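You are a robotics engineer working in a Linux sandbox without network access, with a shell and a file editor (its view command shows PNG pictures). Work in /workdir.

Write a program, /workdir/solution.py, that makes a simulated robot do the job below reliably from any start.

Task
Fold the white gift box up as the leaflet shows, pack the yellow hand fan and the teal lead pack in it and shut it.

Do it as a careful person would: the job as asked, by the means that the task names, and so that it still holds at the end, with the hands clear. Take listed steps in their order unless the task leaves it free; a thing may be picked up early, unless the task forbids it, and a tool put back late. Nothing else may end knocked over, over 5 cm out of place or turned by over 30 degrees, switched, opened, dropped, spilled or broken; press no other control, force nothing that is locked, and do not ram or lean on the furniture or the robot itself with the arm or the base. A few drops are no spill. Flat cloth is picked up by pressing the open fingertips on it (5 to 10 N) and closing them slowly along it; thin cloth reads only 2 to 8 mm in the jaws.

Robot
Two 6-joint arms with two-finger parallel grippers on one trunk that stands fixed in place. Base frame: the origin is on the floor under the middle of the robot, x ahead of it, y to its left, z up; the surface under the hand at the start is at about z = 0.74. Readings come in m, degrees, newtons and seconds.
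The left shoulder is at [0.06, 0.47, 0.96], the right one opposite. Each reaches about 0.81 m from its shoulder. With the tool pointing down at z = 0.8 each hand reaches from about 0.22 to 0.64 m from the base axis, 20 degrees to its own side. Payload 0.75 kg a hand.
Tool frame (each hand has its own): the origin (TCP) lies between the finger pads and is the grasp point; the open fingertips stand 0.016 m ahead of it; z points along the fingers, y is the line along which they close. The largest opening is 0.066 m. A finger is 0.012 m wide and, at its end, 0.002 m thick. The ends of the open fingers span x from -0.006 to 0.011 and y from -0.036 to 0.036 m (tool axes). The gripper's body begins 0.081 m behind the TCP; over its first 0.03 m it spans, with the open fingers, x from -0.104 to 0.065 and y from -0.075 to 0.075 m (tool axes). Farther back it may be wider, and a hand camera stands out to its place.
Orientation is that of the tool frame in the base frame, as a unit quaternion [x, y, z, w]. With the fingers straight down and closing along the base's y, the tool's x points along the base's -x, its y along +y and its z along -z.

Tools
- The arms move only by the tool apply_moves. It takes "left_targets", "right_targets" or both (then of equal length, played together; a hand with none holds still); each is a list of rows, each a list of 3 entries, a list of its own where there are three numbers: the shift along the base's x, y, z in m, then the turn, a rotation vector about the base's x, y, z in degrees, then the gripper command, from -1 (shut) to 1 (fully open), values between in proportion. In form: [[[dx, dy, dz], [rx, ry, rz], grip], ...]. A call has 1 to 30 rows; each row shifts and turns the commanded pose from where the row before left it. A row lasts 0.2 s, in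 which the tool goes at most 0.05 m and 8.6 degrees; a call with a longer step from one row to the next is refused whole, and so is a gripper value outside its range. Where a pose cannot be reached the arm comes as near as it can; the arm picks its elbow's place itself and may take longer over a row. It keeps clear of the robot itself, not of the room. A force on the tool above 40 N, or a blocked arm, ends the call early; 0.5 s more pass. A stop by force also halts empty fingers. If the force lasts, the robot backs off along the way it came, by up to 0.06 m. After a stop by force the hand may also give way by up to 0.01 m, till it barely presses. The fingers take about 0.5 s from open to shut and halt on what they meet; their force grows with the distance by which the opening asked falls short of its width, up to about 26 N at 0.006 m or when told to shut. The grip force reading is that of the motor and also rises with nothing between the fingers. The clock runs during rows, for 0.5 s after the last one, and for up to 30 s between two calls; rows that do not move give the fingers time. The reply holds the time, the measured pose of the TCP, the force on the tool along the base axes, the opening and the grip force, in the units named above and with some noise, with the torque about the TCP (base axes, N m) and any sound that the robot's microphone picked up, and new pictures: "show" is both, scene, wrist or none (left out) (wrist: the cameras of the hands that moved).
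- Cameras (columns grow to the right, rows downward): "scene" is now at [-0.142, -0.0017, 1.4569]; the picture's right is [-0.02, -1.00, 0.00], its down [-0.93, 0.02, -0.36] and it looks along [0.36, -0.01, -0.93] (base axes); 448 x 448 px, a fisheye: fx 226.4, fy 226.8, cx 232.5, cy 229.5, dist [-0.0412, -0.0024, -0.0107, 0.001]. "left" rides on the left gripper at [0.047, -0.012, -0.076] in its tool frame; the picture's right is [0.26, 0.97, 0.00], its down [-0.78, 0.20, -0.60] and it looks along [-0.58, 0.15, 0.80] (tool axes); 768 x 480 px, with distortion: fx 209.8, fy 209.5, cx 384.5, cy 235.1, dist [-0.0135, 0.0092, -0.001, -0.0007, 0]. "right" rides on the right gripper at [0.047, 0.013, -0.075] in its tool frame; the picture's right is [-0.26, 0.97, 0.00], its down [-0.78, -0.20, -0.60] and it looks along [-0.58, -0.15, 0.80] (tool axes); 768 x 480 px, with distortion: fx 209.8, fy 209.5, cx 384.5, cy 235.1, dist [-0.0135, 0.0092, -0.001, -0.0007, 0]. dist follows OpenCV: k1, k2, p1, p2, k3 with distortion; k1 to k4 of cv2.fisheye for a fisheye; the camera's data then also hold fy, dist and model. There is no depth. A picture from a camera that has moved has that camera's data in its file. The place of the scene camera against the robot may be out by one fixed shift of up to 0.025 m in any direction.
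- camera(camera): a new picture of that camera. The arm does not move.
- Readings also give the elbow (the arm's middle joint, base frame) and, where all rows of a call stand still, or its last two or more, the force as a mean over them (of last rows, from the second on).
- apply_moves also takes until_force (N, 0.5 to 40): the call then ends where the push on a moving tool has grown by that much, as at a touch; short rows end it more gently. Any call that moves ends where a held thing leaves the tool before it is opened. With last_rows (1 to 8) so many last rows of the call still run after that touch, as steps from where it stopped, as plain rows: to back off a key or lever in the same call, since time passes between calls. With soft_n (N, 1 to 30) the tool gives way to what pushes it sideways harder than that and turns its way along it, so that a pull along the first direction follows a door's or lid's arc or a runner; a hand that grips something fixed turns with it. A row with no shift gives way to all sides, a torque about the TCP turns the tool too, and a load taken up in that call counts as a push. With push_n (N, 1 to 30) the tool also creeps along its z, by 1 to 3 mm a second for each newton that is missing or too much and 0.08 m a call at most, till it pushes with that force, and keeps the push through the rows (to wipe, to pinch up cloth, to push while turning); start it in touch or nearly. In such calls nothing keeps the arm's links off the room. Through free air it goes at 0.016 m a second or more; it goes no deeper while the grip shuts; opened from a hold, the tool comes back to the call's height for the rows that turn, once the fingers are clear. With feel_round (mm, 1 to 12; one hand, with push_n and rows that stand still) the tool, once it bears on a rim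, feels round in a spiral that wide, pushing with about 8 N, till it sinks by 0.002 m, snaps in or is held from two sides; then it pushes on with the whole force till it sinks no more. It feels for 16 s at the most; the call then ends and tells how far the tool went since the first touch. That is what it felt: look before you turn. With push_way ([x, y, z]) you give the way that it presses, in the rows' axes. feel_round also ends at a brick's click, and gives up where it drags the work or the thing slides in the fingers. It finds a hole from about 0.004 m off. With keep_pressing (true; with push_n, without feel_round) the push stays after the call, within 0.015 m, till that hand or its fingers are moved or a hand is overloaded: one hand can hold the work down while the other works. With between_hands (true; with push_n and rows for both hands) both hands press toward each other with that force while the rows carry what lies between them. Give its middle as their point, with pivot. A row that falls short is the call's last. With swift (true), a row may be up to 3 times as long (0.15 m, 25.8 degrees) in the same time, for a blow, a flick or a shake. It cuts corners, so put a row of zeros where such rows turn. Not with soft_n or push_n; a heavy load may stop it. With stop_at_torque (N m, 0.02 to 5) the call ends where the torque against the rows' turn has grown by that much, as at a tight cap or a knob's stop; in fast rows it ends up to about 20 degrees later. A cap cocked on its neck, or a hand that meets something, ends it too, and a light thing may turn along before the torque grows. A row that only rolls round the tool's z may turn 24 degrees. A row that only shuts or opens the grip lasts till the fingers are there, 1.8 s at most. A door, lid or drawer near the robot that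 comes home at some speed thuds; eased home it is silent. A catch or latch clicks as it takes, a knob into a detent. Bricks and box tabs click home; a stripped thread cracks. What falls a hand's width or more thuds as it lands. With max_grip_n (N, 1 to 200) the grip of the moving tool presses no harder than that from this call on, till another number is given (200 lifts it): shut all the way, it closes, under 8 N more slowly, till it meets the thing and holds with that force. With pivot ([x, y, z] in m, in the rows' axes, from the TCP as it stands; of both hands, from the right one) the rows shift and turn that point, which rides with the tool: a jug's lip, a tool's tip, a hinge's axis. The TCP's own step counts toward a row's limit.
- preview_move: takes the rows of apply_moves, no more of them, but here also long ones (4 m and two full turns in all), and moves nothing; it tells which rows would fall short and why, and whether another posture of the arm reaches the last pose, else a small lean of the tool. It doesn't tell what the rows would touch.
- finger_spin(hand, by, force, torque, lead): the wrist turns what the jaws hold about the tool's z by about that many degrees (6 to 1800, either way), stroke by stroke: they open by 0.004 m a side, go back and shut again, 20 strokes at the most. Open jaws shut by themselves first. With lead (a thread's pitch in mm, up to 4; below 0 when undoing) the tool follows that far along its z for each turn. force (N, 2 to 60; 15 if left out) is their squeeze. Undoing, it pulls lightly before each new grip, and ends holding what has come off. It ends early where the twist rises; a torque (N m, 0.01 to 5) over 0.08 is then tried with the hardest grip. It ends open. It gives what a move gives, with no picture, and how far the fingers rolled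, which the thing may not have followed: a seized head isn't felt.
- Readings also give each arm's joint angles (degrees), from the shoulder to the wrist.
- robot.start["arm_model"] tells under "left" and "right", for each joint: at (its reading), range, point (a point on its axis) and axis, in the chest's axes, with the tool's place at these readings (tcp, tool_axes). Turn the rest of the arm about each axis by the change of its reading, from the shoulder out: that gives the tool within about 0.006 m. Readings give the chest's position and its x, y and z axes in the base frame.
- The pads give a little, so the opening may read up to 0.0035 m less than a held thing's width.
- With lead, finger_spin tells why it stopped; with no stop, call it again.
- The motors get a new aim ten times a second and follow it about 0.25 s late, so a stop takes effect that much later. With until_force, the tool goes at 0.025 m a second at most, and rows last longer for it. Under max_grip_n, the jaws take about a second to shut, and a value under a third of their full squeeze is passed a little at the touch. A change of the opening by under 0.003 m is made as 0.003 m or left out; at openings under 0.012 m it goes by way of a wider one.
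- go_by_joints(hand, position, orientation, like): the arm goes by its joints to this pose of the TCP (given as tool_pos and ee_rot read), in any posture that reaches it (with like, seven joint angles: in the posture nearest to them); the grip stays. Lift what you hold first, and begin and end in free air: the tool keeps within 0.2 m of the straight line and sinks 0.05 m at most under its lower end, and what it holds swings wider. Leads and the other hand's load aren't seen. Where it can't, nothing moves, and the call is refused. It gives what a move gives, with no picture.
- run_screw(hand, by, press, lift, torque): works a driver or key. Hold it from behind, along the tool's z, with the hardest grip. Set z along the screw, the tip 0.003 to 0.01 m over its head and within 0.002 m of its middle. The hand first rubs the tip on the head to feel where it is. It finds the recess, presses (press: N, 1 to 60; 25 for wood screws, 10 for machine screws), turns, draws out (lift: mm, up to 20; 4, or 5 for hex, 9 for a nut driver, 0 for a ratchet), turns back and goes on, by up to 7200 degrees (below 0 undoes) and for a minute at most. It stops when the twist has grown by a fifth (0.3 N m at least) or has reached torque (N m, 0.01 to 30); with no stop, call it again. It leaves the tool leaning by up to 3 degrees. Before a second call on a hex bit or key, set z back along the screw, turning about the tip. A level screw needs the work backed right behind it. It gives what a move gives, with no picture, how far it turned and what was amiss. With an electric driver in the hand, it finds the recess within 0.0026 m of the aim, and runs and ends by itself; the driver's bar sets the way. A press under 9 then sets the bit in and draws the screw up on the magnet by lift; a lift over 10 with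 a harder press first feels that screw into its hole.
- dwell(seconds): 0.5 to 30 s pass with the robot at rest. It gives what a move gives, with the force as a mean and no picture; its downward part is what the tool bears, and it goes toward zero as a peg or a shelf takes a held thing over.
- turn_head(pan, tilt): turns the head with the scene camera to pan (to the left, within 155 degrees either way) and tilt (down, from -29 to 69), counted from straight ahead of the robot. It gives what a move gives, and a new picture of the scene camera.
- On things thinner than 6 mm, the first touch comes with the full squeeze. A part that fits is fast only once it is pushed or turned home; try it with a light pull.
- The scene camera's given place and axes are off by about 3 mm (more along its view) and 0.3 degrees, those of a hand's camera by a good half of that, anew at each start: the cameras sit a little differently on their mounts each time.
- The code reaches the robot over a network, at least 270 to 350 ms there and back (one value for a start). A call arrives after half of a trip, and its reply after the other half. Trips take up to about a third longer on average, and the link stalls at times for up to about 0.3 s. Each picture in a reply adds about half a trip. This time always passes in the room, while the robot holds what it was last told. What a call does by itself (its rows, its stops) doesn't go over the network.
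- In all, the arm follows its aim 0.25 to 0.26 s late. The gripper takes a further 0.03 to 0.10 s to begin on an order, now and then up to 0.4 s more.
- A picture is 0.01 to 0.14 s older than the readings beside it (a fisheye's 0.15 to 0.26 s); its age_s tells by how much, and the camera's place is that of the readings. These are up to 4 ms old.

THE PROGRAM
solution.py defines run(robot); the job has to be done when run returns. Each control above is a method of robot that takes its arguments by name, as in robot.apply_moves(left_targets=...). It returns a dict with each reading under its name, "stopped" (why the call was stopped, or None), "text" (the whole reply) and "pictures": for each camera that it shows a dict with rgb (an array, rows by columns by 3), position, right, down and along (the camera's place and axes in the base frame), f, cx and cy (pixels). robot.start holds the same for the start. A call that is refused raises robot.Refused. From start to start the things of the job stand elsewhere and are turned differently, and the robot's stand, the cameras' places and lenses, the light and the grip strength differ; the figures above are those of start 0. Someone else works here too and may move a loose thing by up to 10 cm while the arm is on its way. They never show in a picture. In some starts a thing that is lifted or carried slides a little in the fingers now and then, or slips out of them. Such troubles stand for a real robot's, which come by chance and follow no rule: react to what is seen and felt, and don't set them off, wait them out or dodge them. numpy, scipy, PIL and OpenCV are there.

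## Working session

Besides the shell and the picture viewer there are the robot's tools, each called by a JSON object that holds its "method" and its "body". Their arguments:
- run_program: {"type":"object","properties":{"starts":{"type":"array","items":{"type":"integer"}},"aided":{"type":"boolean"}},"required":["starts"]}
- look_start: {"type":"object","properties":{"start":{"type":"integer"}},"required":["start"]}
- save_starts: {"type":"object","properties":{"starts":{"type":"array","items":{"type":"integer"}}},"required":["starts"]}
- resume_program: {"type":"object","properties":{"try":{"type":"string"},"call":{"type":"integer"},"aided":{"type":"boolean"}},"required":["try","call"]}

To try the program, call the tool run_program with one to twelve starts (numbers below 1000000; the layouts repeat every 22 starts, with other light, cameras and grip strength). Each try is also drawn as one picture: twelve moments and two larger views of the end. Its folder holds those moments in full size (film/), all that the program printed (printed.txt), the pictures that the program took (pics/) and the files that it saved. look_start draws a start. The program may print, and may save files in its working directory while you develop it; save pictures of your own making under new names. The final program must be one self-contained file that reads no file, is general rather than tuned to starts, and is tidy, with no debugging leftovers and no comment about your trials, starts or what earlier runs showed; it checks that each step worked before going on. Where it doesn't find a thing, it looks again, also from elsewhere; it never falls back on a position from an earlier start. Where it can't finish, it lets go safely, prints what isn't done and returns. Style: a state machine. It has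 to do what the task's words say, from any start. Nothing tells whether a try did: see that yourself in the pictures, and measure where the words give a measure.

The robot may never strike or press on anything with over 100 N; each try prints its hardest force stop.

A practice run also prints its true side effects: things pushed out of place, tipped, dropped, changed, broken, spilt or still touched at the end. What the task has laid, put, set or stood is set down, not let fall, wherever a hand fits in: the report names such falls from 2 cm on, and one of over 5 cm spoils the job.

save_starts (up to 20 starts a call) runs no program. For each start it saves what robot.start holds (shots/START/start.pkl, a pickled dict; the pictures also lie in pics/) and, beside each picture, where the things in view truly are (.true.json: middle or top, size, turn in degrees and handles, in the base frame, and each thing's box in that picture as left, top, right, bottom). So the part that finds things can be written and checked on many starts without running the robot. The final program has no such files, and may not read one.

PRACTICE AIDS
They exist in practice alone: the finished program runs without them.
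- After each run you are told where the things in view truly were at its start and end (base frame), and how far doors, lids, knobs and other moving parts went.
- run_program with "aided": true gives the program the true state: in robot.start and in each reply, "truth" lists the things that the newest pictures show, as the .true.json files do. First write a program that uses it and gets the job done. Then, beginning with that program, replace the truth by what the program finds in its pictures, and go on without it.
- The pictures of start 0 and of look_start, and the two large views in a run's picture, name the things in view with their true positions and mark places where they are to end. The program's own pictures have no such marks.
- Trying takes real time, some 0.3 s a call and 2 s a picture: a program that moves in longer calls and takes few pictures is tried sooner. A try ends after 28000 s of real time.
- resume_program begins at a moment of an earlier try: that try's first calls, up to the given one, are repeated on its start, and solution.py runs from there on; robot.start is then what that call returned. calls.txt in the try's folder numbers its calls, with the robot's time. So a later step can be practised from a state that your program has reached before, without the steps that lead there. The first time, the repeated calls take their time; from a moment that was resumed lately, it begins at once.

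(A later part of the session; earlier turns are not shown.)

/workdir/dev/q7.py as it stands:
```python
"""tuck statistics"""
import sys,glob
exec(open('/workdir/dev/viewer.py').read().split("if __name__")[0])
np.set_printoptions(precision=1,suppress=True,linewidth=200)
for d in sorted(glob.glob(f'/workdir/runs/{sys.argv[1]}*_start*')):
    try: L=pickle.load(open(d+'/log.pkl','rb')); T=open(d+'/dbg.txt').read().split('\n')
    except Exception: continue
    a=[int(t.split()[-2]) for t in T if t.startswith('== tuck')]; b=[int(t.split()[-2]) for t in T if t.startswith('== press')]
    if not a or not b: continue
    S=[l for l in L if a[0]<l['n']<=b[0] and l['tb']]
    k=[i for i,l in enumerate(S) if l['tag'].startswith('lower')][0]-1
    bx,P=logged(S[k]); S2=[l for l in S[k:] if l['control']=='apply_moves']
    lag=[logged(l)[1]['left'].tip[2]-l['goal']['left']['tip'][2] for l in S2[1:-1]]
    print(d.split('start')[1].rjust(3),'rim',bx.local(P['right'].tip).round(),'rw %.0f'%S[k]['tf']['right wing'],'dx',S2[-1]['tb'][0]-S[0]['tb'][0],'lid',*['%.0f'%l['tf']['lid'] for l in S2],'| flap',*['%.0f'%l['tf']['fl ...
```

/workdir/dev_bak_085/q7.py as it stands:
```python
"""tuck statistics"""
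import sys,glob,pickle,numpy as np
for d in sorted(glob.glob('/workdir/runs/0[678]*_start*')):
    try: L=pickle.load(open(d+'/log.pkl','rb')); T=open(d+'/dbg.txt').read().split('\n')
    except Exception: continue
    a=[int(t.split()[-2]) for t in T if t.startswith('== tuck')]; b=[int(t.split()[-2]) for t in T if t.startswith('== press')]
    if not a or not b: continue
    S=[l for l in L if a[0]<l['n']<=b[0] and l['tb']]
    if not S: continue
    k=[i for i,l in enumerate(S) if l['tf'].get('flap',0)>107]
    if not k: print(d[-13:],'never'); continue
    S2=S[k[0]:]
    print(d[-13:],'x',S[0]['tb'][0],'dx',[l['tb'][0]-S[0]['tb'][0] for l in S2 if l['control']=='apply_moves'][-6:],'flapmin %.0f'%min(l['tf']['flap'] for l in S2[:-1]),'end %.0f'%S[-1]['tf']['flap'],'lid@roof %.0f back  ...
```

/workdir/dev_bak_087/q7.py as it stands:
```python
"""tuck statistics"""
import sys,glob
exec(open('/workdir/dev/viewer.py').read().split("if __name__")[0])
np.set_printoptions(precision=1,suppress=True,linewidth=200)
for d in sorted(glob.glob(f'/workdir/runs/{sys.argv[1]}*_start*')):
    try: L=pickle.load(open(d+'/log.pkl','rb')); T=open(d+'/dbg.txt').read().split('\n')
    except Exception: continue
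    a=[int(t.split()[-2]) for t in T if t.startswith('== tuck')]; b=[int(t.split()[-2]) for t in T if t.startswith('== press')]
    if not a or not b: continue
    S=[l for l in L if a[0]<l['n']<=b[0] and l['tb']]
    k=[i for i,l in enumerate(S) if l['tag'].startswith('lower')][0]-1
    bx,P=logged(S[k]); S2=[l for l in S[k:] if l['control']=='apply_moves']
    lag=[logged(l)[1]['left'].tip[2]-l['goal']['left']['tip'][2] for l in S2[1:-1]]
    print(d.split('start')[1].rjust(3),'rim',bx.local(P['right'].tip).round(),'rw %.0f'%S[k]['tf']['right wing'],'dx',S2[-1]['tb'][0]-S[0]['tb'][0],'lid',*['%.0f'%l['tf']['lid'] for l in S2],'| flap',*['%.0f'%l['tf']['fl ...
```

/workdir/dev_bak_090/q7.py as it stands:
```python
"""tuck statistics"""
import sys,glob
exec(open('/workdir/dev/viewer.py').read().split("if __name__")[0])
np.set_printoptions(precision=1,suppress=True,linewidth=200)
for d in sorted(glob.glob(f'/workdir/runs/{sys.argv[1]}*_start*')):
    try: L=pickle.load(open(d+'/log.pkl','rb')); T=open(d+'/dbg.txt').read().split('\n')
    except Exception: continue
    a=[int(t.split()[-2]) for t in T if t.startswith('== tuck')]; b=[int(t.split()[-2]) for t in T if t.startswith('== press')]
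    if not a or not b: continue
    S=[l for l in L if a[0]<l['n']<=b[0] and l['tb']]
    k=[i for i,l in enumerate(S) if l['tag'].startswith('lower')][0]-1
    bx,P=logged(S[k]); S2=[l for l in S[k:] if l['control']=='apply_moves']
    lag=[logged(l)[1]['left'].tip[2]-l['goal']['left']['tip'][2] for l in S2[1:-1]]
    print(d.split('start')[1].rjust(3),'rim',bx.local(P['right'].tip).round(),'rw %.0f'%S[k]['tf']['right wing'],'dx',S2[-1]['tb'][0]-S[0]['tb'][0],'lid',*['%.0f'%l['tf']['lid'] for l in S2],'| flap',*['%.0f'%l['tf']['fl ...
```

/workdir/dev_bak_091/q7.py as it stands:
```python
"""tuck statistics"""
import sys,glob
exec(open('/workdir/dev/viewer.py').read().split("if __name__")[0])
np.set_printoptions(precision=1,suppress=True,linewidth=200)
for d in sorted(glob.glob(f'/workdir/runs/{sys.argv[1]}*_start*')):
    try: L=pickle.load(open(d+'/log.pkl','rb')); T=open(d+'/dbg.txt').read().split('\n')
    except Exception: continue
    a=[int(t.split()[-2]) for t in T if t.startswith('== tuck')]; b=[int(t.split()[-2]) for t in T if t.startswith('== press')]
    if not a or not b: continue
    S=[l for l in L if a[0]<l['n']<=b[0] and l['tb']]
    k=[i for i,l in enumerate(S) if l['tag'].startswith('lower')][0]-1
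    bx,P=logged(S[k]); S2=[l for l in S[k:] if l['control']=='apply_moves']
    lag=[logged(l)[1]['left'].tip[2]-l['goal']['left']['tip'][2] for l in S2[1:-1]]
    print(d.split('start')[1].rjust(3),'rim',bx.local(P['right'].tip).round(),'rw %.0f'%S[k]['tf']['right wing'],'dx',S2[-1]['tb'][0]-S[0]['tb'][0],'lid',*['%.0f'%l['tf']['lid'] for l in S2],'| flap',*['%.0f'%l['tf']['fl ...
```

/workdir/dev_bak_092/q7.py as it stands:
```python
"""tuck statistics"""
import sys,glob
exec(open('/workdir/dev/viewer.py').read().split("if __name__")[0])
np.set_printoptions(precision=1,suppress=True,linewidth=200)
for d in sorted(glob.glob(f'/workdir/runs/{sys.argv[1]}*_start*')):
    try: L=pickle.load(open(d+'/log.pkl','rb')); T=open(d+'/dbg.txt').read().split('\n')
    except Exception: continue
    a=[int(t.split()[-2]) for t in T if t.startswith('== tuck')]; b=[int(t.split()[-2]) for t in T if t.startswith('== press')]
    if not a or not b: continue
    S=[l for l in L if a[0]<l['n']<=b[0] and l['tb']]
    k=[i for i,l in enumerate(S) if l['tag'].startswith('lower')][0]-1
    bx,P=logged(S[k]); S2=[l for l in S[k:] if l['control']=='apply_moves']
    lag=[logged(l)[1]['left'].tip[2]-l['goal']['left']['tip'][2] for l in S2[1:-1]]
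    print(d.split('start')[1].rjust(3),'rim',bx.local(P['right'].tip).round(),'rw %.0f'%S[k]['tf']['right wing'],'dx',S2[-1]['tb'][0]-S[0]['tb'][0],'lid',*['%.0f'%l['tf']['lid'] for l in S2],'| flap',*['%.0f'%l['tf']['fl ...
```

```bash
cd /workdir; cat dev/p6_job.py
```

```text
# ---------------------------------------------------------------- folding

SIDE_HINGE = np.array([0, HALF_L, CARD / 2])
PRESS = CARD + 1.5                      # height of fingertips that rest on the flat card
BITE = 10.0                             # how far past the inner crease of a side wall the jaws clamp it
TWIST = {'back': 157, 'front': 133}     # how far the ears of each wall are turned in
MIDDLE = np.array([290.0, 0, 0])        # where both hands reach the flat blank
WORK = np.array([398.0, 0, 0])          # where the front wall clears the robot's trunk
SURVEY = ((330, 200, 160, 80), (420, 130, 140, 40, 35, 20), (380, 130, 120, 0, 10, -10), (310, 130, 110, 50, 30))


def ears_of(wall, angle):
    return {f'{hand} {wall} ear': angle for hand in HANDS}


class Folding(Hands):
    """Creases spring back by two fifths and more, so each is folded well past the angle that it is to keep."""

    def __init__(self, robot):
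        super().__init__(robot)
        self.near, self.far = HANDS     # the hands that take the first and the second wing
        self.creased = set()            # the walls that have been creased

    def find_box(self):
        for pan, tilt in ((0, 62), (0, 68), (20, 55), (-20, 55)):
            self.call('turn_head', pan=pan, tilt=tilt)
            for camera in CAMERAS:
                box = find_blank(self.view(camera))
                if box:
                    return box
        raise Trouble('the flat box is nowhere to be seen')

    def survey(self):
        """Finds the flat blank, and learns from its edges how far the arms and cameras are out."""
        self.sight = Sight()
        self.box = self.plan = None
        for hand, s in SIDE.items():
            self.jump(hand, lookout(hand, 330, 330 * s, 220))
        box = self.find_box()
        views, middle = [self.view('scene')], np.clip(box.place[1], -60, 60)
        for x, y, *rest in SURVEY:
            self.move({hand: lookout(hand, x, middle + s * y, *rest) for hand, s in SIDE.items()}, rest=1, show='wrist')
            views += [self.view(hand) for hand in HANDS]
        for hand in HANDS:
            own = [view for view in views if view.name == hand]
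            self.sight.fingertips[hand] = (own[0], fingertip_pixels(own))
        agreeing = self.sight.fit(views, box, (40, 30, 20, 12, 6, 3, 3), learn=True)
        self.goal = {hand: self.pose(hand).but(gap=OPEN) for hand in HANDS}
        if agreeing < 600:
            raise Trouble('the pictures of the flat box do not agree')
        self.box = self.plan = box
        self.near, self.far = sorted(HANDS, key=self.way_to_wing)

    # The wings of the lid, which also serve as handles

    def hold_blank(self, hand):
        """Holds the flat blank down by its back wall, as near to the middle as the arm reaches."""
        spots = (70, 30), (70, 65), (70, 100), (20, 100)
        poses = [within_reach(hand, self.at(hand, [x, y, PRESS]), 26) for x, y in spots]
        self.pin(hand, next((pose for pose in poses if not stretched(hand, pose)), poses[-1]))

    def crease_wing(self, hand):
        """Scoops a wing off the table and irons it onto the lid, so that it stands up by itself."""
        self.go_aside(hand)
        self.hold_blank(OTHER[hand])
        self.plan = self.box.but({hand + ' wing': 88})
        finger = self.scoop(hand, (190, 110), Y, 65.5)
        over = [finger(angle, 42, gap=36) for angle in (100, 120, 140, 158)]
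        self.move({hand: [finger(88, 42, gap=30), *over, finger(172, 42, down=3, gap=36)]}, step=12, rest=1)
        self.move({hand: [finger(*at, gap=50) for at in ((150, 46), (125, 62), (105, 85), (85, 105))]}, step=20, rest=2)

    def wing_grip(self, hand, box, gap=0, out=0, force=(0, 0, 0)):
        along = -X * sin(6) - Y * cos(6)
        pose = self.at(hand, [181, 135, 0] - along * out, along, -UP, gap, 0, force, box.frames()[hand + ' wing'])
        return within_reach(hand, pose, about=pose.axes[:, 1])

    def way_to_wing(self, hand):
        return np.linalg.norm(self.wing_grip(hand, self.box).tip - shoulder(hand))

    def take_wing(self, hand):
        """Pinches a wing from above, after creasing it if it does not stand up yet."""
        if self.box.folds[hand + ' wing'] < 55:
            self.crease_wing(hand)
        self.plan = self.box.but({hand + ' wing': 88})
        self.travel({hand: self.wing_grip(hand, self.plan, 50, 55)})
        self.move({hand: [self.wing_grip(hand, self.plan, gap) for gap in (50, 0)]}, step=15, rest=3)
        self.check_pinch(hand, 'wing')
        self.box = self.plan

    def carry(self, hand, place):
        """Slides the box to a place by the wing that is in the jaws, sets it flat and lets go."""
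        def leaning(more):
            back = max(self.box.folds['back'], 82) + more
            return self.box.but({'back': back, 'lid': 3 - back} if 'back' in self.creased else {})

        self.plan, flat = leaning(0).but(place=place), leaning(4).but(place=place)
        sliding = [self.wing_grip(hand, box) for box in leaning(0).on_the_way(place, 5)]
        self.move({hand: sliding}, step=10, turn=3, rest=1)
        self.check_pinch(hand, 'wing')
        self.move({hand: self.wing_grip(hand, flat)}, step=10, rest=1)
        self.move({hand: [self.wing_grip(hand, flat, 40, out) for out in (0, 45)]}, step=15)
        self.box = self.plan

    def centre_blank(self):
        self.take_wing(self.near)
        self.let_go(self.far)
        self.carry(self.near, MIDDLE)
        self.inspect([self.far])

    # The long walls and their ears

    def crease_back_wall(self):
        """Folds the back wall over the floor by a wing, with the lid kept level, and presses the crease."""
        hand, other = self.far, self.near

        def grip(back, lid, wing, bend=0, press=0):
            """With the back wall and the lid at these angles to the table."""
            box = self.box.but({'back': back, 'lid': lid - back, hand + ' wing': wing})
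            return self.wing_grip(hand, box, force=arc(0, X, back + 90, bend) - arc(0, X, back, press))

        def presser(back, lid):
            return self.at(other, arc(arc(np.array([HALF_W, 70, CARD + 2]), X, back, HEIGHT), X, lid, 12), lean(14))

        self.plan = creased = self.box.but({'back': 82, 'lid': -79, hand + ' wing': 88, **ears_of('back', -25)})
        self.hold(other, self.at(other, [-16, 25, PRESS], lean(14)))
        raising = [(20, 20, 70, 1), (45, 42, 45, 1), (65, 45, 35, 1.5), (45, 5, 35), (45, -5, 40)]
        tipping = [(70, 0, 50, 2, 2), (92, 5, 60, 2.5, 2), (114, 13, 73, 2.5, 3)]
        for stage in raising + tipping if self.box.folds['back'] < 50 else tipping:
            self.move({hand: grip(*stage)}, step=8, turn=4, rest=1)
            self.check_pinch(hand, 'wing')
        self.move({other: [self.pose(other).but(gap=0), presser(150, 26).but(95 * UP)]})
        self.move({hand: [grip(130, 18, 80, 2, 1), grip(150, 26, 88, 2.5)]}, step=8, turn=4)
        self.check_pinch(hand, 'wing')
        self.move({other: presser(150, 26).but(4 * UP)}, rest=1)
        for down in (6, 12, 18):
            self.move({hand: grip(164, 31, 88, 1), other: presser(164, 31).but(force=-down * UP)}, step=6, rest=2)
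        self.move({hand: grip(155, 28, 88, 2), other: presser(150, 26).but(20 * UP)})
        self.go_aside(other)
        self.move({hand: [grip(145, 22, 88, 1.8), grip(120, 12, 88, 1), grip(88, 3, 88)]}, step=10, rest=1)
        self.verify([other], 'back', 'lid')
        self.box = self.plan = creased
        self.creased.add('back')

    def fold_back_wall(self):
        self.take_wing(self.far)
        if 'back' not in self.creased:
            self.crease_back_wall()
        self.carry(self.far, WORK)
        self.confirm('back', 'lid')

    def fold_front_wall(self):
        """Scoops the front wall up, and presses it down onto the floor with the pad of one finger."""
        hand, other = 'right', 'left'

        def pusher(angle, y=76, radius=56, down=0):
            point = arc(np.array([-HALF_W, y, 0]), -X, angle, radius) - arc(0, -X, angle + 90, 2)
            return self.at(hand, point, lean(8, 12), -X, 30, 1, -down * UP)

        if self.box.folds['front'] > 66:
            return
        self.pin(other, self.at(other, [40, 36, PRESS], lean(10, 2), -X), -2 * X)
        self.plan = self.box.but({'front': 88, **ears_of('front', -32)})
        self.scoop(hand, (-HALF_W, 55), -X, HEIGHT, tilt=5)
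        pushing = [pusher(86, 55), *map(pusher, (86, 100, 120, 140, 155)), pusher(166, down=7)]
        self.move({hand: pushing}, step=10, rest=1)
        for down in (12, 18):
            self.move({hand: pusher(166, down=down)}, rest=2)
        self.move({hand: [*map(pusher, (145, 120, 95)), pusher(85, radius=95)]}, step=12)
        self.go_aside(hand)
        self.let_go(other)
        self.confirm('front')

    def ear_grip(self, hand, wall, ear, slant=88, gap=0, out=0, force=(0, 0, 0)):
        """The pose that holds an ear from above, with the ear and its wall at these angles."""
        s, name = 1 if wall == 'back' else -1, f'{hand} {wall} ear'
        frame = self.box.but({wall: slant, name: ear}).frames()[name]
        along = -s * X * cos(12) - Y * sin(12)
        return self.at(hand, [s * (HALF_W + 49 + out), 149, 0], along, -UP * s, gap, 0, force, frame)

    def pinch_ears(self, wall, *hands):
        def grip(hand, gap, out=0):
            return self.ear_grip(hand, wall, self.box.folds[f'{hand} {wall} ear'], self.box.folds[wall], gap, out)

        self.travel({hand: grip(hand, 36, 45) for hand in hands})
        self.move({hand: [grip(hand, 36), grip(hand, 0)] for hand in hands}, step=12, rest=3)
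        for hand in hands:
            self.check_pinch(hand, wall + ' ear')

    def turn_in_ears(self, wall):
        """Pinches both ears of a wall and twists them in, each while the other hand steadies the box."""
        def twist(hand, start, end, count):
            return [self.ear_grip(hand, wall, ear) for ear in np.linspace(start, end, count)[1:]]

        rest = 0.59 * (TWIST[wall] - 12)
        self.pinch_ears(wall, *HANDS)
        self.plan = self.box.but(ears_of(wall, rest))
        self.move({hand: twist(hand, self.box.folds[f'{hand} {wall} ear'], 80, 8) for hand in HANDS}, rest=1)
        for hand in HANDS:
            self.move({hand: twist(hand, 80, TWIST[wall], 5)}, rest=1)
            self.check_pinch(hand, wall + ' ear')
            self.move({hand: twist(hand, TWIST[wall], rest, 4)})
        leaving = {hand: [self.ear_grip(hand, wall, rest, gap=22, out=out) for out in (0, 45)] for hand in HANDS}
        self.move(leaving, step=15, rest=1)
        self.confirm(*ears_of(wall, rest))

    def squeeze_front_ear(self, hand):
        """Straddles the front wall and squeezes its ear flat against it, so that the ear comes to stand square."""
        def jaws(*stages):
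            return [self.at(hand, [x, y, 48], lean(8), -X, gap, 1) for x, y, gap in stages]

        self.travel({hand: jaws((-64, 158, 38))[0]})
        self.move({hand: jaws((-64, 125, 38), (-58, 98, 32), (-55, 90, 11))}, step=8, rest=3)
        self.move({hand: jaws((-55, 98, 30), (-55, 125, 32), (-58, 150, 38))}, step=8, rest=1)
        self.box.folds[hand + ' front ear'] = 88

    # The double side walls

    def side_pose(self, hand, outer, top, inner, radius, gap=0, tool=None, finger=0, off=0, ahead=4, force=(0, 0, 0)):
        """A pose at the inner side wall, with outer wall, top strip and inner wall at these angles to the table."""
        point = arc(arc(arc(SIDE_HINGE, Y, outer, 75.1), Y, top, 4.7), Y, inner, radius) - arc(0, Y, inner + 90, off)
        tool = inner if tool is None else tool
        return self.at(hand, point, X * sin(ahead) - arc(0, Y, tool, 1), -arc(0, Y, tool + 90, 1), gap, finger, force)

    def crease_side(self, hand):
        """Creases the top of a side wall. The inner crease is the weaker one, so the jaws clamp it flat meanwhile."""
        at = partial(self.side_pose, hand)

        def clamp(*stages):
            return [at(outer, tool, tool, -6) for outer, tool in stages]

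        self.scoop(hand, (0, 198), Y, 73.5, tilt=5, depth=64, firm=0.6)
        straightening = (20, 28, 88), (45, 50, 89), (70, 72, 90), (89, 89, 90)
        self.move({hand: [at(*angles, 9) for angles in straightening]}, step=10, rest=1)
        self.move({hand: [at(89, 89, 90, radius, 14, finger=-1, off=1) for radius in (9, -BITE)]}, step=6, rest=1)
        self.move({hand: at(88, 90, 90, -BITE)}, rest=3)
        self.move({hand: clamp((65, 92), (40, 96), (20, 100), (7, 104))}, step=8, rest=1)
        self.check_pinch(hand, 'side wall')
        raising = clamp((25, 104), (42, 107), (58, 114), (42, 106))
        self.move({hand: [*raising, at(42, 106, 106, -6, 20)]}, step=8, rest=1)
        self.move({hand: at(38, 104, 100, 95, 36)}, step=15, rest=1)
        self.creased.add(hand)

    def square_back_wall(self, hand):
        """Changes from pressing on the floor to holding the back wall upright, and the box down, by an ear."""
        self.let_go(hand)
        self.look([hand])
        self.pinch_ears('back', hand)
        self.move({hand: self.ear_grip(hand, 'back', 86, 88.5, force=-2 * UP)}, step=4, turn=3, rest=1)
        self.move({hand: self.pose(hand).but(gap=0, force=self.mirror(hand) @ (-1.5 * Y - 13 * UP))}, rest=1)

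    def ease_back_wall(self, hand, angle):
        """Unloads the ear that holds the box, and leans the back wall out so that the side's top drops past it."""
        pose = self.pose(hand).but(gap=0, force=-2 * UP)
        self.move({hand: pose.turned(self.box.point(HALF_W, 0, 0), self.box.axes @ Y * angle)}, step=4, rest=1)

    def roll_side(self, hand, first):
        """Raises the outer wall with one finger, and with the other rolls the inner wall over the ears into the box."""
        def lifting(outer, radius=64, tool=35):
            point = arc(SIDE_HINGE, Y, outer, radius) - arc(0, Y, outer + 90, 1)
            return self.at(hand, point, -arc(0, Y, tool, 1), -arc(0, Y, tool + 90, 1), OPEN, 1)

        def rolling(inner, tool, radius, ahead):
            tip = self.local(hand, self.side_pose(hand, 90, 170, inner, radius, off=0.75).tip)
            gap = (119 - tip[1]) / sin(tool)
            return self.side_pose(hand, 90, 170, inner, radius, gap, tool, -1, 0.75, ahead, -0.5 * Y)

        clear = self.side_pose(hand, 30, 81, 95, 105, gap=40, tool=60, off=25, ahead=0)
        self.move({hand: [clear, lifting(22, 140), lifting(12, 115)]}, step=20)
        self.move({hand: [lifting(17, 72), lifting(42, 66)]}, step=8, rest=1)
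        if first:
            self.square_back_wall(OTHER[hand])
        self.move({hand: [lifting(65), lifting(80), lifting(90, tool=40)]}, step=8, rest=1)
        for stage in ((165, 42, 24, 0), (185, 50, 27, 4), (210, 64, 32, 9),
                      (235, 80, 36, 15), (252, 88, 38, 15), (261, 90, 38, 15)):
            self.move({hand: rolling(*stage)}, step=6, turn=4, rest=1, sliding=True)

    def seat_side(self, hand, first):
        """Squeezes the double wall and wipes down along it, till its two tabs click into the floor's slots."""
        def straddle(z, gap, down=0):
            return self.at(hand, [0, 116, z], lean(0, 15), Y, gap, 0, -down * UP)

        for grip, ease in ((14, 3), (18, 2), (18, -2), (22, 3)):
            self.move({hand: straddle(42, 14)}, sliding=True)
            self.move({hand: straddle(42, 0)}, rest=6, sliding=True, max_grip_n=grip)
            if first:
                self.move({hand: straddle(42, 0, 4)}, sliding=True)
                self.ease_back_wall(OTHER[hand], ease)
            self.move({hand: [straddle(42, 0, 12), straddle(28, 0, 12)]}, step=3, rest=1, sliding=True)
            self.move({hand: self.pose(hand).but(gap=15)}, rest=2, sliding=True, max_grip_n=200)
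            if self.clicks >= 2:
                return self.move({hand: straddle(110, 20)}, step=15)
        raise Trouble(f'the {hand} side wall did not click')

    def fold_side(self, hand):
        """The first side needs the back wall held square; after that it squares the box for the second."""
        other, first = OTHER[hand], hand == HANDS[0]
        layers = [f'{hand} {panel}' for panel in ('outer', 'top', 'inner')]
        if layers[0] in self.latched:
            return
        self.pin(other, self.at(other, [0, 45, PRESS], lean(10), -X), -1.5 * Y)
        self.plan = self.box.but({**dict.fromkeys(layers, 60), hand + ' front ear': 88})
        if hand not in self.creased:
            self.squeeze_front_ear(hand)
            self.clicks = 0
            self.crease_side(hand)
        self.roll_side(hand, first)
        self.seat_side(hand, first)
        self.latched.update(layers, ('front', 'back', hand + ' front ear', hand + ' back ear'))
        self.box = self.plan = self.box.but(dict.fromkeys(self.latched, 90))
        if first:
            leaving = [self.ear_grip(other, 'back', 86, 90, gap, out) for gap, out in ((0, 0), (22, 0), (22, 45))]
            self.move({other: leaving}, step=15)
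        else:
            self.move({other: [self.pose(other).but(rise * UP, gap=0) for rise in (0, 15)]})
        self.confirm()
```

```bash
cd /workdir; for d in runs/09[123]_start*; do grep -B1 "force on the tool passed" $d/dbg.txt | cut -c1-110 | sed "s#^#$(basename $d) #"; done | head -80; python3 dev/q7.py 093 | tail -15
```

```text
091_start131 #169 scoop<crease_sid l e[-1  1 -1] | li=77 lt=5
091_start131   !! 170 stopped in row 3 (right hand): the force on the tool passed its limit at 40 N (the readings are from 
091_start133 #201 scoop<crease_sid r e[ 2  1 -1] | ri=77 ro=0 rt=7
091_start133   !! 202 stopped in row 2 (left hand): the force on the tool passed its limit at 40 N (the readings are from a
092_start137 #235 crease_sid<fold_side r e[1 1 0] | ri=26 ro=78 rt=1
092_start137   !! 236 stopped in row 2 (right hand): the force on the tool passed its limit at 40 N (the readings are from 
092_start138 #178 scoop<crease_sid l e[-1  3 -2] | li=54 lt=5
092_start138   !! 179 stopped in row 10 (left hand): the force on the tool passed its limit at 40 N (the readings are from 
092_start145 #171 scoop<crease_sid l e[0 1 1] | li=53 lt=9
092_start145   !! 172 stopped in row 6 (left hand): the force on the tool passed its limit at 40 N (the readings are from a
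092_start153 #166 crease_sid<fold_side l e[-1  0 -2] w1.2 | lbe=89 li=7 lo=88 lt=1
092_start153   !! 167 stopped in row 15 (right hand): the force on the tool passed its limit at 40 N (the readings are from
093_start146 #149 scoop<crease_sid l e[ 1  1 -1] | li=80 lt=4
093_start146   !! 150 stopped in row 2 (right hand): the force on the tool passed its limit at 40 N (the readings are from 
093_start147 #157 scoop<crease_sid l e[ 1  1 -2] | li=77 lt=6
093_start147   !! 158 stopped in row 2 (right hand): the force on the tool passed its limit at 40 N (the readings are from 
093_start155 #179 crease_sid<fold_side l e[ 0 -1 -4] w1.3 | lbe=89 li=7 lo=87
093_start155   !! 180 stopped in row 14 (right hand): the force on the tool passed its limit at 40 N (the readings are from
093_start156 #146 crease_sid<fold_side l e[ 0  0 -1] | lbe=86 li=29 lo=77 lt=0
093_start156   !! 147 stopped in row 2 (left hand): the force on the tool passed its limit at 40 N (the readings are from a
093_start156   !! 150 stopped in row 1 (left hand): the force on the tool passed its limit at 40 N (the readings are from a
093_start156 >> Trouble in "fold the left side": stopped in row 1 (left hand): the force on the tool passed its limit at 40
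093_start156 --
093_start156   . MISSED scoop<crease_sid
093_start156   !! 172 stopped in row 5 (right hand): the force on the tool passed its limit at 46 N (the readings are from 
093_start177 #162 crease_sid<fold_side l e[ 0  1 -4] | lbe=85 li=27 lo=76 lt=0
093_start177   !! 163 stopped in row 2 (right hand): the force on the tool passed its limit at 40 N (the readings are from 
146 rim [ -51. -110.   79.] rw 90 dx 17 lid 28 32 36 40 44 49 57 67 66 64 68 | flap 113 113 113 113 113 113 113 108 112 106 106 | lag 4 5 5 6 7 4 -0 -1 -1 | stops 1
147 rim [ -49. -110.   77.] rw 95 dx 4 lid 32 35 41 45 49 54 62 62 68 | flap 113 113 113 113 113 113 113 113 105 | lag 1 3 3 4 3 1 -0 | stops 0
148 rim [ -49. -106.   77.] rw 93 dx -2 lid 28 31 36 41 43 43 44 44 55 68 | flap 123 123 123 124 124 125 128 134 131 106 | lag 1 1 1 2 6 9 10 2 | stops 0
149 rim [ -48. -112.   80.] rw 91 dx 0 lid 30 33 37 41 46 50 56 59 60 66 | flap 122 120 120 121 122 122 124 127 126 106 | lag 3 4 3 4 4 2 1 0 | stops 0
151 rim [ -50. -114.   78.] rw 95 dx 15 lid 33 36 40 46 51 55 61 66 64 73 | flap 113 113 113 113 113 113 113 113 110 103 | lag 2 3 3 2 3 2 1 -2 | stops 0
152 rim [ -50. -110.   79.] rw 95 dx 0 lid 29 32 36 42 46 50 58 60 65 | flap 113 113 113 113 113 113 113 113 106 | lag 2 2 3 3 4 1 0 | stops 0
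154 rim [ -47. -113.   79.] rw 92 dx 0 lid 31 32 36 41 45 49 54 58 59 66 | flap 122 121 121 121 122 122 122 127 126 106 | lag 4 4 4 4 4 3 2 1 | stops 0
155 rim [ -53. -111.   80.] rw 95 dx 15 lid 32 35 38 43 51 55 62 67 61 61 66 | flap 113 113 113 113 113 113 113 113 113 113 106 | lag 5 7 6 5 5 2 0 4 5 | stops 1
156 rim [ -52. -106.   76.] rw 92 dx 14 lid 33 38 42 46 55 53 56 62 67 65 71 | flap 113 113 113 113 110 111 112 113 113 110 104 | lag 1 2 3 2 3 5 1 1 -0 | stops 1
157 rim [ -47. -112.   80.] rw 94 dx -2 lid 34 36 40 45 49 53 58 58 68 | flap 120 120 121 121 122 122 123 122 106 | lag 1 1 1 0 1 0 -0 | stops 0
166 rim [ -50. -106.   79.] rw 92 dx 3 lid 32 36 40 44 49 53 58 61 69 | flap 113 113 113 113 113 113 113 113 105 | lag 3 2 4 3 4 3 1 | stops 0
177 rim [ -51. -109.   77.] rw 94 dx 7 lid 29 32 36 41 45 50 56 60 61 68 | flap 112 110 112 113 113 113 114 122 121 106 | lag 3 3 2 3 2 -1 -2 -3 | stops 0
```

```bash
cd /workdir; cat dev/p7_pack.py dev/p8_lid.py
```

```text
# ---------------------------------------------------------------- packing

GRIPPER_CORNERS = np.array([(x, s * y, -z) for s in (1, -1) for x, y, z in (
    (-104, 22, 104), (65, 22, 88), (-33, 75, 94), (28, 75, 94), (-32, 56, 66), (32, 56, 66))])
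LOW, HIGH = 18, 102     # how high a thing is carried over the table, and over the box's walls


def strain(hand, pose):
    """How ill a pose suits the arm: a wrist straight or near its stop, a stretched elbow, a hand near the trunk."""
    q = pose.joints(hand)
    if q is None:
        return 1000
    corners = pose.tip + GRIPPER_CORNERS @ pose.axes.T
    room = np.hypot(np.maximum(corners[:, 0] - TRUNK_X, 0), np.maximum(corners[:, 2] - TRUNK_Z, 0)).min()
    return abs(q[5]) / 10 + 5 * np.maximum([2 * (abs(q[5]) - 160), 45 - q[2], 18 - q[4], 2 * (26 - room)], 0).sum()


class Grip:
    """A hand's way to hold a thing that lies at `place`: which way round (1 or -1), and leaning how far outward."""

    def __init__(self, hand, thing, place, flip, away):
        self.hand, self.thing, self.place, self.away = hand, thing, place, away
        self.axes = to_matrix(rot_z(-place[2]) @ Y * away) @ tool_axes(lean(0, -10), Y * flip)
        self.tip = thing.grip + 25 * abs(self.axes[2, 1]) * UP

    def pose(self, place, gap=0, rise=0, cant=(0, 0, 0)):
        R = rot_z(place[2])
        return Pose([place[0], place[1], TABLE + rise] + R @ self.tip, R @ to_matrix(cant) @ self.axes, gap)


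def best_grip(thing, place, goals, cant):
    """Of the ways to hold a thing and the goals to set it down at, those that suit the arm best."""
    def awkwardness(way):
        grip, goal = way
        return 3 * grip.away + strain(hand, grip.pose(grip.place)) + strain(hand, grip.pose(goal, cant=cant))

    hand = 'left' if place[1] > 0 else 'right'
    grips = [Grip(hand, thing, place + [0, 0, turn], flip, away)
             for turn in thing.yaws for flip in (1, -1) for away in (0, 12, 22)]
    return min(((grip, goal) for grip in grips for goal in goals), key=awkwardness)


class Packing(Folding):

    def __init__(self, robot):
        super().__init__(robot)
        self.places = {}    # where each thing was last seen or put
        self.load = None    # the grip on the thing that is carried

    def seek(self, thing):
        """Where a thing lies, as the cameras see it from one place or another."""
        for x, y, spin in ((330, 380, 0), (380, 160, 0), (460, 480, 45), (330, 300, 90)):
            self.travel({hand: lookout(hand, x, y * s, 230, spin) for hand, s in SIDE.items()})
            quality, place = max((find_thing(thing, self.view(camera)) for camera in CAMERAS), key=lambda find: find[0])
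            if quality > 0.45:
                return place
        raise Trouble(f'the {thing.name} is nowhere to be seen')

    def locate(self, thing):
        if thing not in self.places:
            self.places[thing] = self.seek(thing)
        return self.places[thing]

    def lies_still(self, grip, slack):
        """Has the hand's camera find the thing, and tells whether it lies where the grip expects it."""
        thing = grip.thing
        quality, seen = find_thing(thing, self.view(grip.hand), grip.place, self.inside(grip.place))
        if quality < 0.25:
            self.places.pop(thing, None)
            return False
        turn = thing.turn(grip.place, seen)
        shift = np.linalg.norm(seen[:2] - grip.place[:2])
        self.places[thing] = grip.place = np.array([*seen[:2], grip.place[2] + turn])
        return shift < slack and abs(turn) < slack

    def take(self, thing, goals, cant=(0, 0, 0)):
        """Picks a thing up so that it can be set down at one of the goals. Gives the grip and that goal."""
        for _ in range(8):
            grip, goal = best_grip(thing, self.locate(thing), goals, cant)
            hand, above = grip.hand, grip.pose(grip.place, OPEN, 62)
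            if self.goal[OTHER[hand]].shift_to(above) < 120:
                self.go_aside(OTHER[hand])
            if self.goal[hand].shift_to(above) > 45 or self.goal[hand].turn_to(above) > 25:
                self.travel({hand: above})
            else:
                self.move({hand: above}, rest=2)
            if not self.lies_still(grip, 7):
                continue
            self.move({hand: grip.pose(grip.place, OPEN, 45)})
            self.settle(hand)
            if not self.lies_still(grip, 6):
                continue
            room = 16 if self.inside(grip.place) else 26
            self.move({hand: [grip.pose(grip.place, gap) for gap in (thing.width + room, 0)]}, step=12, rest=4)
            if self.holds(grip):
                self.load = grip
                del self.places[thing]
                return grip, goal
            self.move({hand: [grip.pose(grip.place, OPEN, rise) for rise in (0, 0, 62)]}, step=15)
        raise Trouble(f'the {thing.name} could not be picked up')

    def holds(self, grip):
        return abs(self.gap(grip.hand) / grip.thing.width - 1) < 0.19

    def bear(self, grip, path, **options):
        """Moves a held thing, and makes sure that it is still in the jaws."""
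        self.move({grip.hand: path}, **options)
        if not self.holds(grip):
            raise Trouble(f'the {grip.thing.name} has slipped out of the jaws')

    def fetch(self, grip, goal, rise=LOW):
        """Carries a thing level over the table, turning it the way that the wrist can go."""
        hand, place = grip.hand, grip.place
        before, after = (within_reach(hand, grip.pose(at)).joints(hand) for at in (place, goal))
        if before is None or after is None:
            raise Trouble('a pose is out of reach')
        turn, turned = wrap(goal[2] - place[2]), SIDE[hand] * (after - before) @ [-1, 0, 0, 0, 0, 1]
        end = [*goal[:2], place[2] + turn + 360 * round((turned - turn) / 360)]
        self.bear(grip, within_reach(hand, grip.pose(place, 0, rise)), step=8)
        stages = np.linspace(place, end, 7)[1:]
        self.bear(grip, [within_reach(hand, grip.pose(stage, 0, rise)) for stage in stages], step=25)

    def lower(self, grip, pose):
        """Lowers a thing till it is borne, which is short of the pose if it has slid. Gives the pose reached."""
        for rise in (11, 5, 0):
            self.bear(grip, pose.but(rise * UP), step=5, rest=1)
            early = self.pose(grip.hand).tip[2] - self.goal[grip.hand].tip[2]
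            if early > 2.5:
                return pose.but((rise + early) * UP)
        return pose

    def release(self, grip, pose):
        """Opens the jaws a little, and draws them back along the fingers and up."""
        pose = pose.but(gap=self.gap(grip.hand) + 10)
        self.move({grip.hand: pose}, rest=2)
        self.load = None
        back = pose.but(-35 * pose.axes[:, 2])
        self.move({grip.hand: [back, within_reach(grip.hand, back.but(65 * UP))]}, step=15, rest=1)

    def put_down(self, grip, place):
        self.settle(grip.hand)
        self.release(grip, self.lower(grip, grip.pose(place, 0, 1)))
        self.places[grip.thing] = place

    def in_the_way(self, thing):
        """Whether a thing lies where the hands will work, or where the blank passes on its way to the middle."""
        place = self.locate(thing)
        points = np.vstack(thing.solids(place))
        swept = any((np.abs(box.local(points)[:, :2]) < [80, 295]).all(1).any()
                    for box in self.box.on_the_way(MIDDLE, 6))
        return swept or np.abs(points[:, 1]).min() < thing.clear or place[0] < TRUNK_X + 130

    def clear_table(self):
        for thing in filter(self.in_the_way, THINGS):
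            y = np.sign(self.places[thing][1]) * (thing.clear + 55)
            grip, goal = self.take(thing, [np.array([420, y, yaw]) for yaw in (0, 180)])
            self.fetch(grip, goal)
            self.put_down(grip, goal)

    def in_box(self, x, y, yaw):
        return np.array([*self.box.point(x, y, 0)[:2], self.box.place[2] + yaw])

    def inside(self, place, margin=0):
        return (np.abs(self.box.local([*place[:2], TABLE])[:2]) < np.add([HALF_W, HALF_L], margin)).all()

    def seen_inside(self, thing):
        """Looks down into the box, and tells whether the thing is there."""
        x, y, yaw = self.box.place
        self.travel({'left': within_reach('left', lookout('left', x, y + 100, 190, 90 - yaw))})
        quality, place = find_thing(thing, self.view('left'), self.box.place, boxed=True)
        self.go_aside('left')
        if quality > 0.3 and self.inside(place):
            self.places[thing] = place
        return thing in self.places

    def bedded(self, thing):
        """Whether the thing lies about where it belongs in the box, and clear of the flap's way."""
        bed, place = self.in_box(*thing.bed), self.places[thing]
        room = self.box.local(np.vstack(thing.solids(place)))[:, 0].min() + HALF_W
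        return np.linalg.norm(place[:2] - bed[:2]) < thing.leeway and abs(thing.turn(bed, place)) < 25 and room > 2

    def lay(self, thing):
        """Takes a thing from wherever it lies, and sets it down on its bed in the box."""
        grip, _ = self.take(thing, [self.in_box(*thing.bed)], thing.cant)
        hand = grip.hand
        self.inspect([OTHER[hand]])
        bed, beside = self.in_box(*thing.bed), self.in_box(0, 260 * SIDE[hand], thing.bed[2])

        def at(place, rise):
            return grip.pose(place, 0, rise + CARD + thing.prop, thing.cant)

        if self.inside(grip.place, (400, 90)):
            self.fetch(grip, bed, HIGH)
        else:
            self.fetch(grip, beside)
            self.bear(grip, at(beside, HIGH), step=35)
        self.bear(grip, within_reach(hand, at(bed, HIGH)), step=35)
        self.settle(hand)
        self.bear(grip, [at(bed, 40), at(bed, 18)], step=12, rest=1)
        pose = self.lower(grip, at(bed, 0))
        if thing.nudge:
            pose = pose.but(self.box.axes @ X * thing.nudge)
            self.bear(grip, pose, step=4, rest=2)
        self.release(grip, pose)
        self.confirm()

    def pack(self, thing):
        """Lays a thing in the box, a second time if it lies badly. One that has slipped onto its bed is left there."""
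        for _ in range(2):
            if thing not in self.places and self.seen_inside(thing) and self.bedded(thing):
                return
            self.lay(thing)
        if not self.seen_inside(thing):
            raise Trouble(f'the {thing.name} is not in the box')

# ---------------------------------------------------------------- shutting
# The left hand works the lid while the right one holds the box. Lid angles here are counted from the table behind
# the box: 90 is upright and 180 shut. The lid has no catch: the spring of the flap against the front wall holds it.

LID_HINGE, LID = np.array([HALF_W, 0, HEIGHT + CARD / 2]), 104.5
STAND = np.array([374.0, 0, 0])
SHUT = {'lid': 90, 'flap': 90}
UNTUCKED = {'lid': 38, 'flap': 50}      # how the lid springs back if it was pressed with the flap outside


def springs_back_to(angle):
    """The fold that a crease keeps after it was bent to this angle."""
    return 0.58 * (angle - 13)


class Shutting(Packing):

    def __init__(self, robot):
        super().__init__(robot)
        self.flap_rest = 0.0    # the flap's fold when it is free; the cameras make it out poorly over the box

    def lid_frames(self, lid, flap=0, box=None):
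        return (box or self.box).but({'lid': lid - 90, 'flap': flap}).frames()

    def wing_jaws(self, hand, lid, y, gap, under=0, box=None):
        """The jaws astride the lid and a wing from the side, with one finger that far under the lid."""
        return self.at(hand, [188, y, -CARD / 2 - under], -Y, UP, gap, -1, frame=self.lid_frames(lid, box=box)['lid'])

    def flap_grip(self, lid, flap, gap=0, out=0):
        return self.at('left', [271, 95 + out, 0], -Y, UP, gap, frame=self.lid_frames(lid, flap)['flap'])

    def astride(self, point, tool, finger, force):
        """Open jaws over the edge between lid and flap, with the front (1) or the rear (-1) fingertip at the point."""
        along = arc(0, X, tool, 1) * cos(27) - Y * sin(27)
        pose = self.at('left', point - 22 * Y + 2.8 * UP, along, arc(0, X, tool - 90, 1), OPEN, finger, force)
        return within_reach('left', pose, about=pose.axes[:, 1])

    def on_flap(self, lid, flap, reach, push=0):
        inward = arc(0, X, lid + flap + 90, 1)
        point = arc(arc(LID_HINGE, X, lid, LID), X, lid + flap, reach) - inward * CARD / 2
        return self.astride(point, 270, 1, inward * push)

    def on_lid(self, lid, tool, reach, push=0):
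        inward = arc(0, X, lid + 90, 1)
        return self.astride(arc(LID_HINGE, X, lid, reach) - inward * CARD / 2, tool, -1, inward * push)

    def roof_angles(self):
        """The lid's angle and the flap's fold, from the two fingertips that squeeze them."""
        def touching(hinge, tip):
            x, _, z = tip - hinge
            return atan2(z, x) % 360 + atan2(2.7, np.hypot(x, z))

        pose = self.pose('left')
        tips = [self.box.local(pose.tip + s * pose.axes[:, 1] * pose.gap / 2) for s in (1, -1)]
        front, rear = sorted(tips, key=lambda tip: tip[0])
        lid = touching(LID_HINGE, rear)
        return lid, touching(arc(LID_HINGE, X, lid, LID), front) - lid

    def fold_wings(self):
        """Squeezes both wings onto the lid, sets the box square by them, and raises the lid."""
        def clamp(hand, lid, box=None):
            return self.wing_jaws(hand, lid, 84, 10, box=box)

        self.confirm()
        lid = self.box.folds['lid'] + 90
        self.plan = self.box.but({'lid': -36}, STAND)
        self.travel({hand: self.wing_jaws(hand, lid, 160, 58, 14) for hand in HANDS})
        self.move({hand: [self.wing_jaws(hand, lid, 104, 58, 14), self.wing_jaws(hand, lid + 10, 84, 44),
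                          clamp(hand, max(lid, 22))] for hand in HANDS}, step=10, rest=3)
        stages = self.box.on_the_way(STAND, 4)
        self.move({hand: [clamp(hand, 22, box) for box in stages] for hand in HANDS}, step=6, turn=2, rest=1)
        self.move({hand: [clamp(hand, angle, self.plan) for angle in (33, 44, 55)] for hand in HANDS}, step=8, rest=1)
        self.box = self.plan
        self.unclamp_wing('left')
        self.box.folds.update({'left wing': 90, 'right wing': 160})
        self.look(['scene', 'left'], place_doubt=(6, 6, 3), folds={'lid': 5})
        self.box.folds['right wing'] = 90
        if abs(self.box.folds['lid'] + 36) > 15:
            raise Trouble('the lid has not come up')

    def unclamp_wing(self, hand):
        leaving = [self.wing_jaws(hand, 55, *at) for at in ((84, 44, 3), (112, 50, 6), (160, 50, 6))]
        self.move({hand: leaving}, step=8, sliding=True)

    def hold_rim(self):
        """Presses the right side wall down by its front end, with fingers so steep that the wing slides past them."""
        rim = self.at('right', [-45, 109, HEIGHT + 6.5], lean(45), -X)
        above = self.at('right', [-30, 140, 170], lean(30), -X)
        self.move({'right': [above, rim.but(self.mirror('right') @ [0, 15, 25]), rim.but(10 * UP)]}, rest=1)
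        self.settle('right')
        self.move({'right': [rim, rim.but(force=-11 * UP)]}, step=4, rest=1)

    def check_rim(self):
        if self.goal['right'].tip[2] - self.pose('right').tip[2] > 10:
            raise Trouble('the right hand has slipped off the rim')

    def swing_lid(self):
        """Takes the lid over by the flap, and swings it over the box while creasing the flap."""
        grip = partial(self.flap_grip, self.box.folds['lid'] + 90, self.flap_rest)
        self.move({'left': grip(60, 60)}, rest=1)
        self.settle('left')
        self.move({'left': [grip(60), grip()]}, step=12, rest=3)
        self.check_pinch('left', 'flap')
        self.plan = self.box.but({'lid': 0})
        if self.goal['right'].gap < OPEN:
            self.unclamp_wing('right')
        self.hold_rim()
        for lid, flap in ((70, max(self.flap_rest, 20)), (86, 50), (99, 77), (107, 101), (99, 76), (93, 59)):
            self.move({'left': self.flap_grip(lid, flap)}, step=10, rest=1)
            self.flap_rest = self.plan.folds['flap'] = max(self.flap_rest, springs_back_to(flap))
            self.check_pinch('left', 'flap')
            self.check_rim()
        self.move({'left': [self.flap_grip(92, 55, 50, out) for out in (0, 45)]}, step=15, rest=1)
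        self.box = self.plan

    def tuck_flap(self):
        """Squeezes flap and lid together till the flap clears the front wall, and lowers the flap into the box."""
        self.look(CAMERAS, place_doubt=(5, 5, 2), folds={'lid': 5, 'flap': 5})
        rest = np.array([self.box.folds['lid'] + 90, self.box.folds['flap']])
        self.plan = self.box.but(SHUT)
        first = self.on_flap(*rest, 49)
        over = [within_reach('left', first.but(height * UP), about=first.axes[:, 1]) for height in (35, 18)]
        self.move({'left': [self.goal['left'].but(60 * UP), *over]}, rest=1)
        self.settle('left')
        self.move({'left': first}, step=6)
        for *angles, reach, push in ((90, 52, 50, 0.2), (100, 54, 51, 0.4), (109, 60, 52, 0.7),
                                     (115, 71, 53, 1.1), (118, 85, 53, 1.7), (119, 100, 54, 2.1)):
            self.move({'left': self.on_flap(*np.maximum(angles, rest), reach, push)}, step=6, rest=1, sliding=True)
            self.check_rim()
        self.squeeze_roof()
        self.move({'left': self.stance('left').but(force=self.box.axes @ [0.3, 0, -1.2])}, sliding=True)
        self.lower_roof(9)
        rim = self.goal['right'].but(force=(0, 0, 0))
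        self.move({'right': [rim, rim.but(self.mirror('right') @ [0, 40, 30])]}, step=15, sliding=True)
        if not self.lower_roof(14):
            raise Trouble('the lid is stuck')
        pushing = [self.on_lid(153, 288, 62, 1.5), self.on_lid(158, 280, 75, 1.5)]
        self.move({'left': pushing}, step=6, rest=1, sliding=True, max_grip_n=200)

    def squeeze_roof(self):
        """Closes the jaws on lid and flap, but not so far that the flap would lose the spring that holds the lid."""
        for gap in (54, 50, 46, 42):
            self.move({'left': self.goal['left'].but(gap=gap)}, rest=3, sliding=True, max_grip_n=6)
            if self.roof_angles()[1] > 120:
                break
        if self.roof_angles()[1] < 105:
            raise Trouble('the flap is not folded far enough to clear the front wall')

    def lower_roof(self, lag):
        """Turns the squeezed lid and flap down, and says if the flap got in before the hand was lag mm behind."""
        for _ in range(10):
            if self.roof_angles()[0] > 145:
                return True
            if self.pose('left').tip[2] - self.goal['left'].tip[2] > lag:
                break
            lowered = self.goal['left'].turned(self.box.point(*LID_HINGE), -4.5 * self.box.axes @ Y)
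            self.move({'left': lowered}, step=6, rest=1, sliding=True)
        return False

    def press_lid(self):
        """Presses the lid shut, and sees that it stays so."""
        self.plan = self.box.but(SHUT)
        for stage in ((165, 275, 80, 1.5), (175, 272, 80, 2), (180, 270, 80, 4), (180, 270, 80, 10)):
            self.move({'left': self.on_lid(*stage)}, step=6, rest=1, sliding=True)
            if self.pose('left').tip[2] - self.goal['left'].tip[2] > 15:
                raise Trouble('the lid does not go down')
        self.call('dwell', seconds=3)
        self.move({'left': self.goal['left'].but(60 * UP, force=(0, 0, 0))}, step=10, rest=2)
        self.go_aside(*HANDS)
        self.inspect(HANDS, ['lid'])
        if self.box.folds['lid'] < 55 or not self.lid_is_past(174):
            self.box, self.plan = self.box.but(SHUT), self.box.but(UNTUCKED)
            raise Trouble('the lid has sprung open')

    def lid_is_past(self, angle):
        """Looks from behind the box whether the mat shows anywhere that the lid would hide at this angle."""
        def mat_shows(lid):
            R, t = self.lid_frames(lid)['lid']
            edge = np.linspace([233, -80, 0], [233, 40, 0], 30) @ R.T + t
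            return is_mat(view.colours(view.pixels(edge)[None])).mean() > 0.85

        x, y, _ = self.box.place
        self.travel({'left': within_reach('left', lookout('left', x + 60, y + 75, 130, 150))})
        view = self.view('left')
        self.go_aside('left')
        return any(map(mat_shows, range(angle, 180)))

    def return_to_lid(self):
        """Picks the state to go on from by how the lid stands, and puts the hands where that state needs them."""
        lid = self.box.folds['lid'] + 90
        if lid > 145 or lid > 115 and self.lid_is_past(165):
            self.travel({'left': self.on_lid(145, 275, 80)})
            return 'press the lid shut'
        self.box.folds['flap'] = self.flap_rest
        if lid > 65:
            self.travel({'left': self.flap_grip(lid, self.flap_rest, 60, 60)})
            return 'swing the lid over'
        return 'fold the wings in'
```

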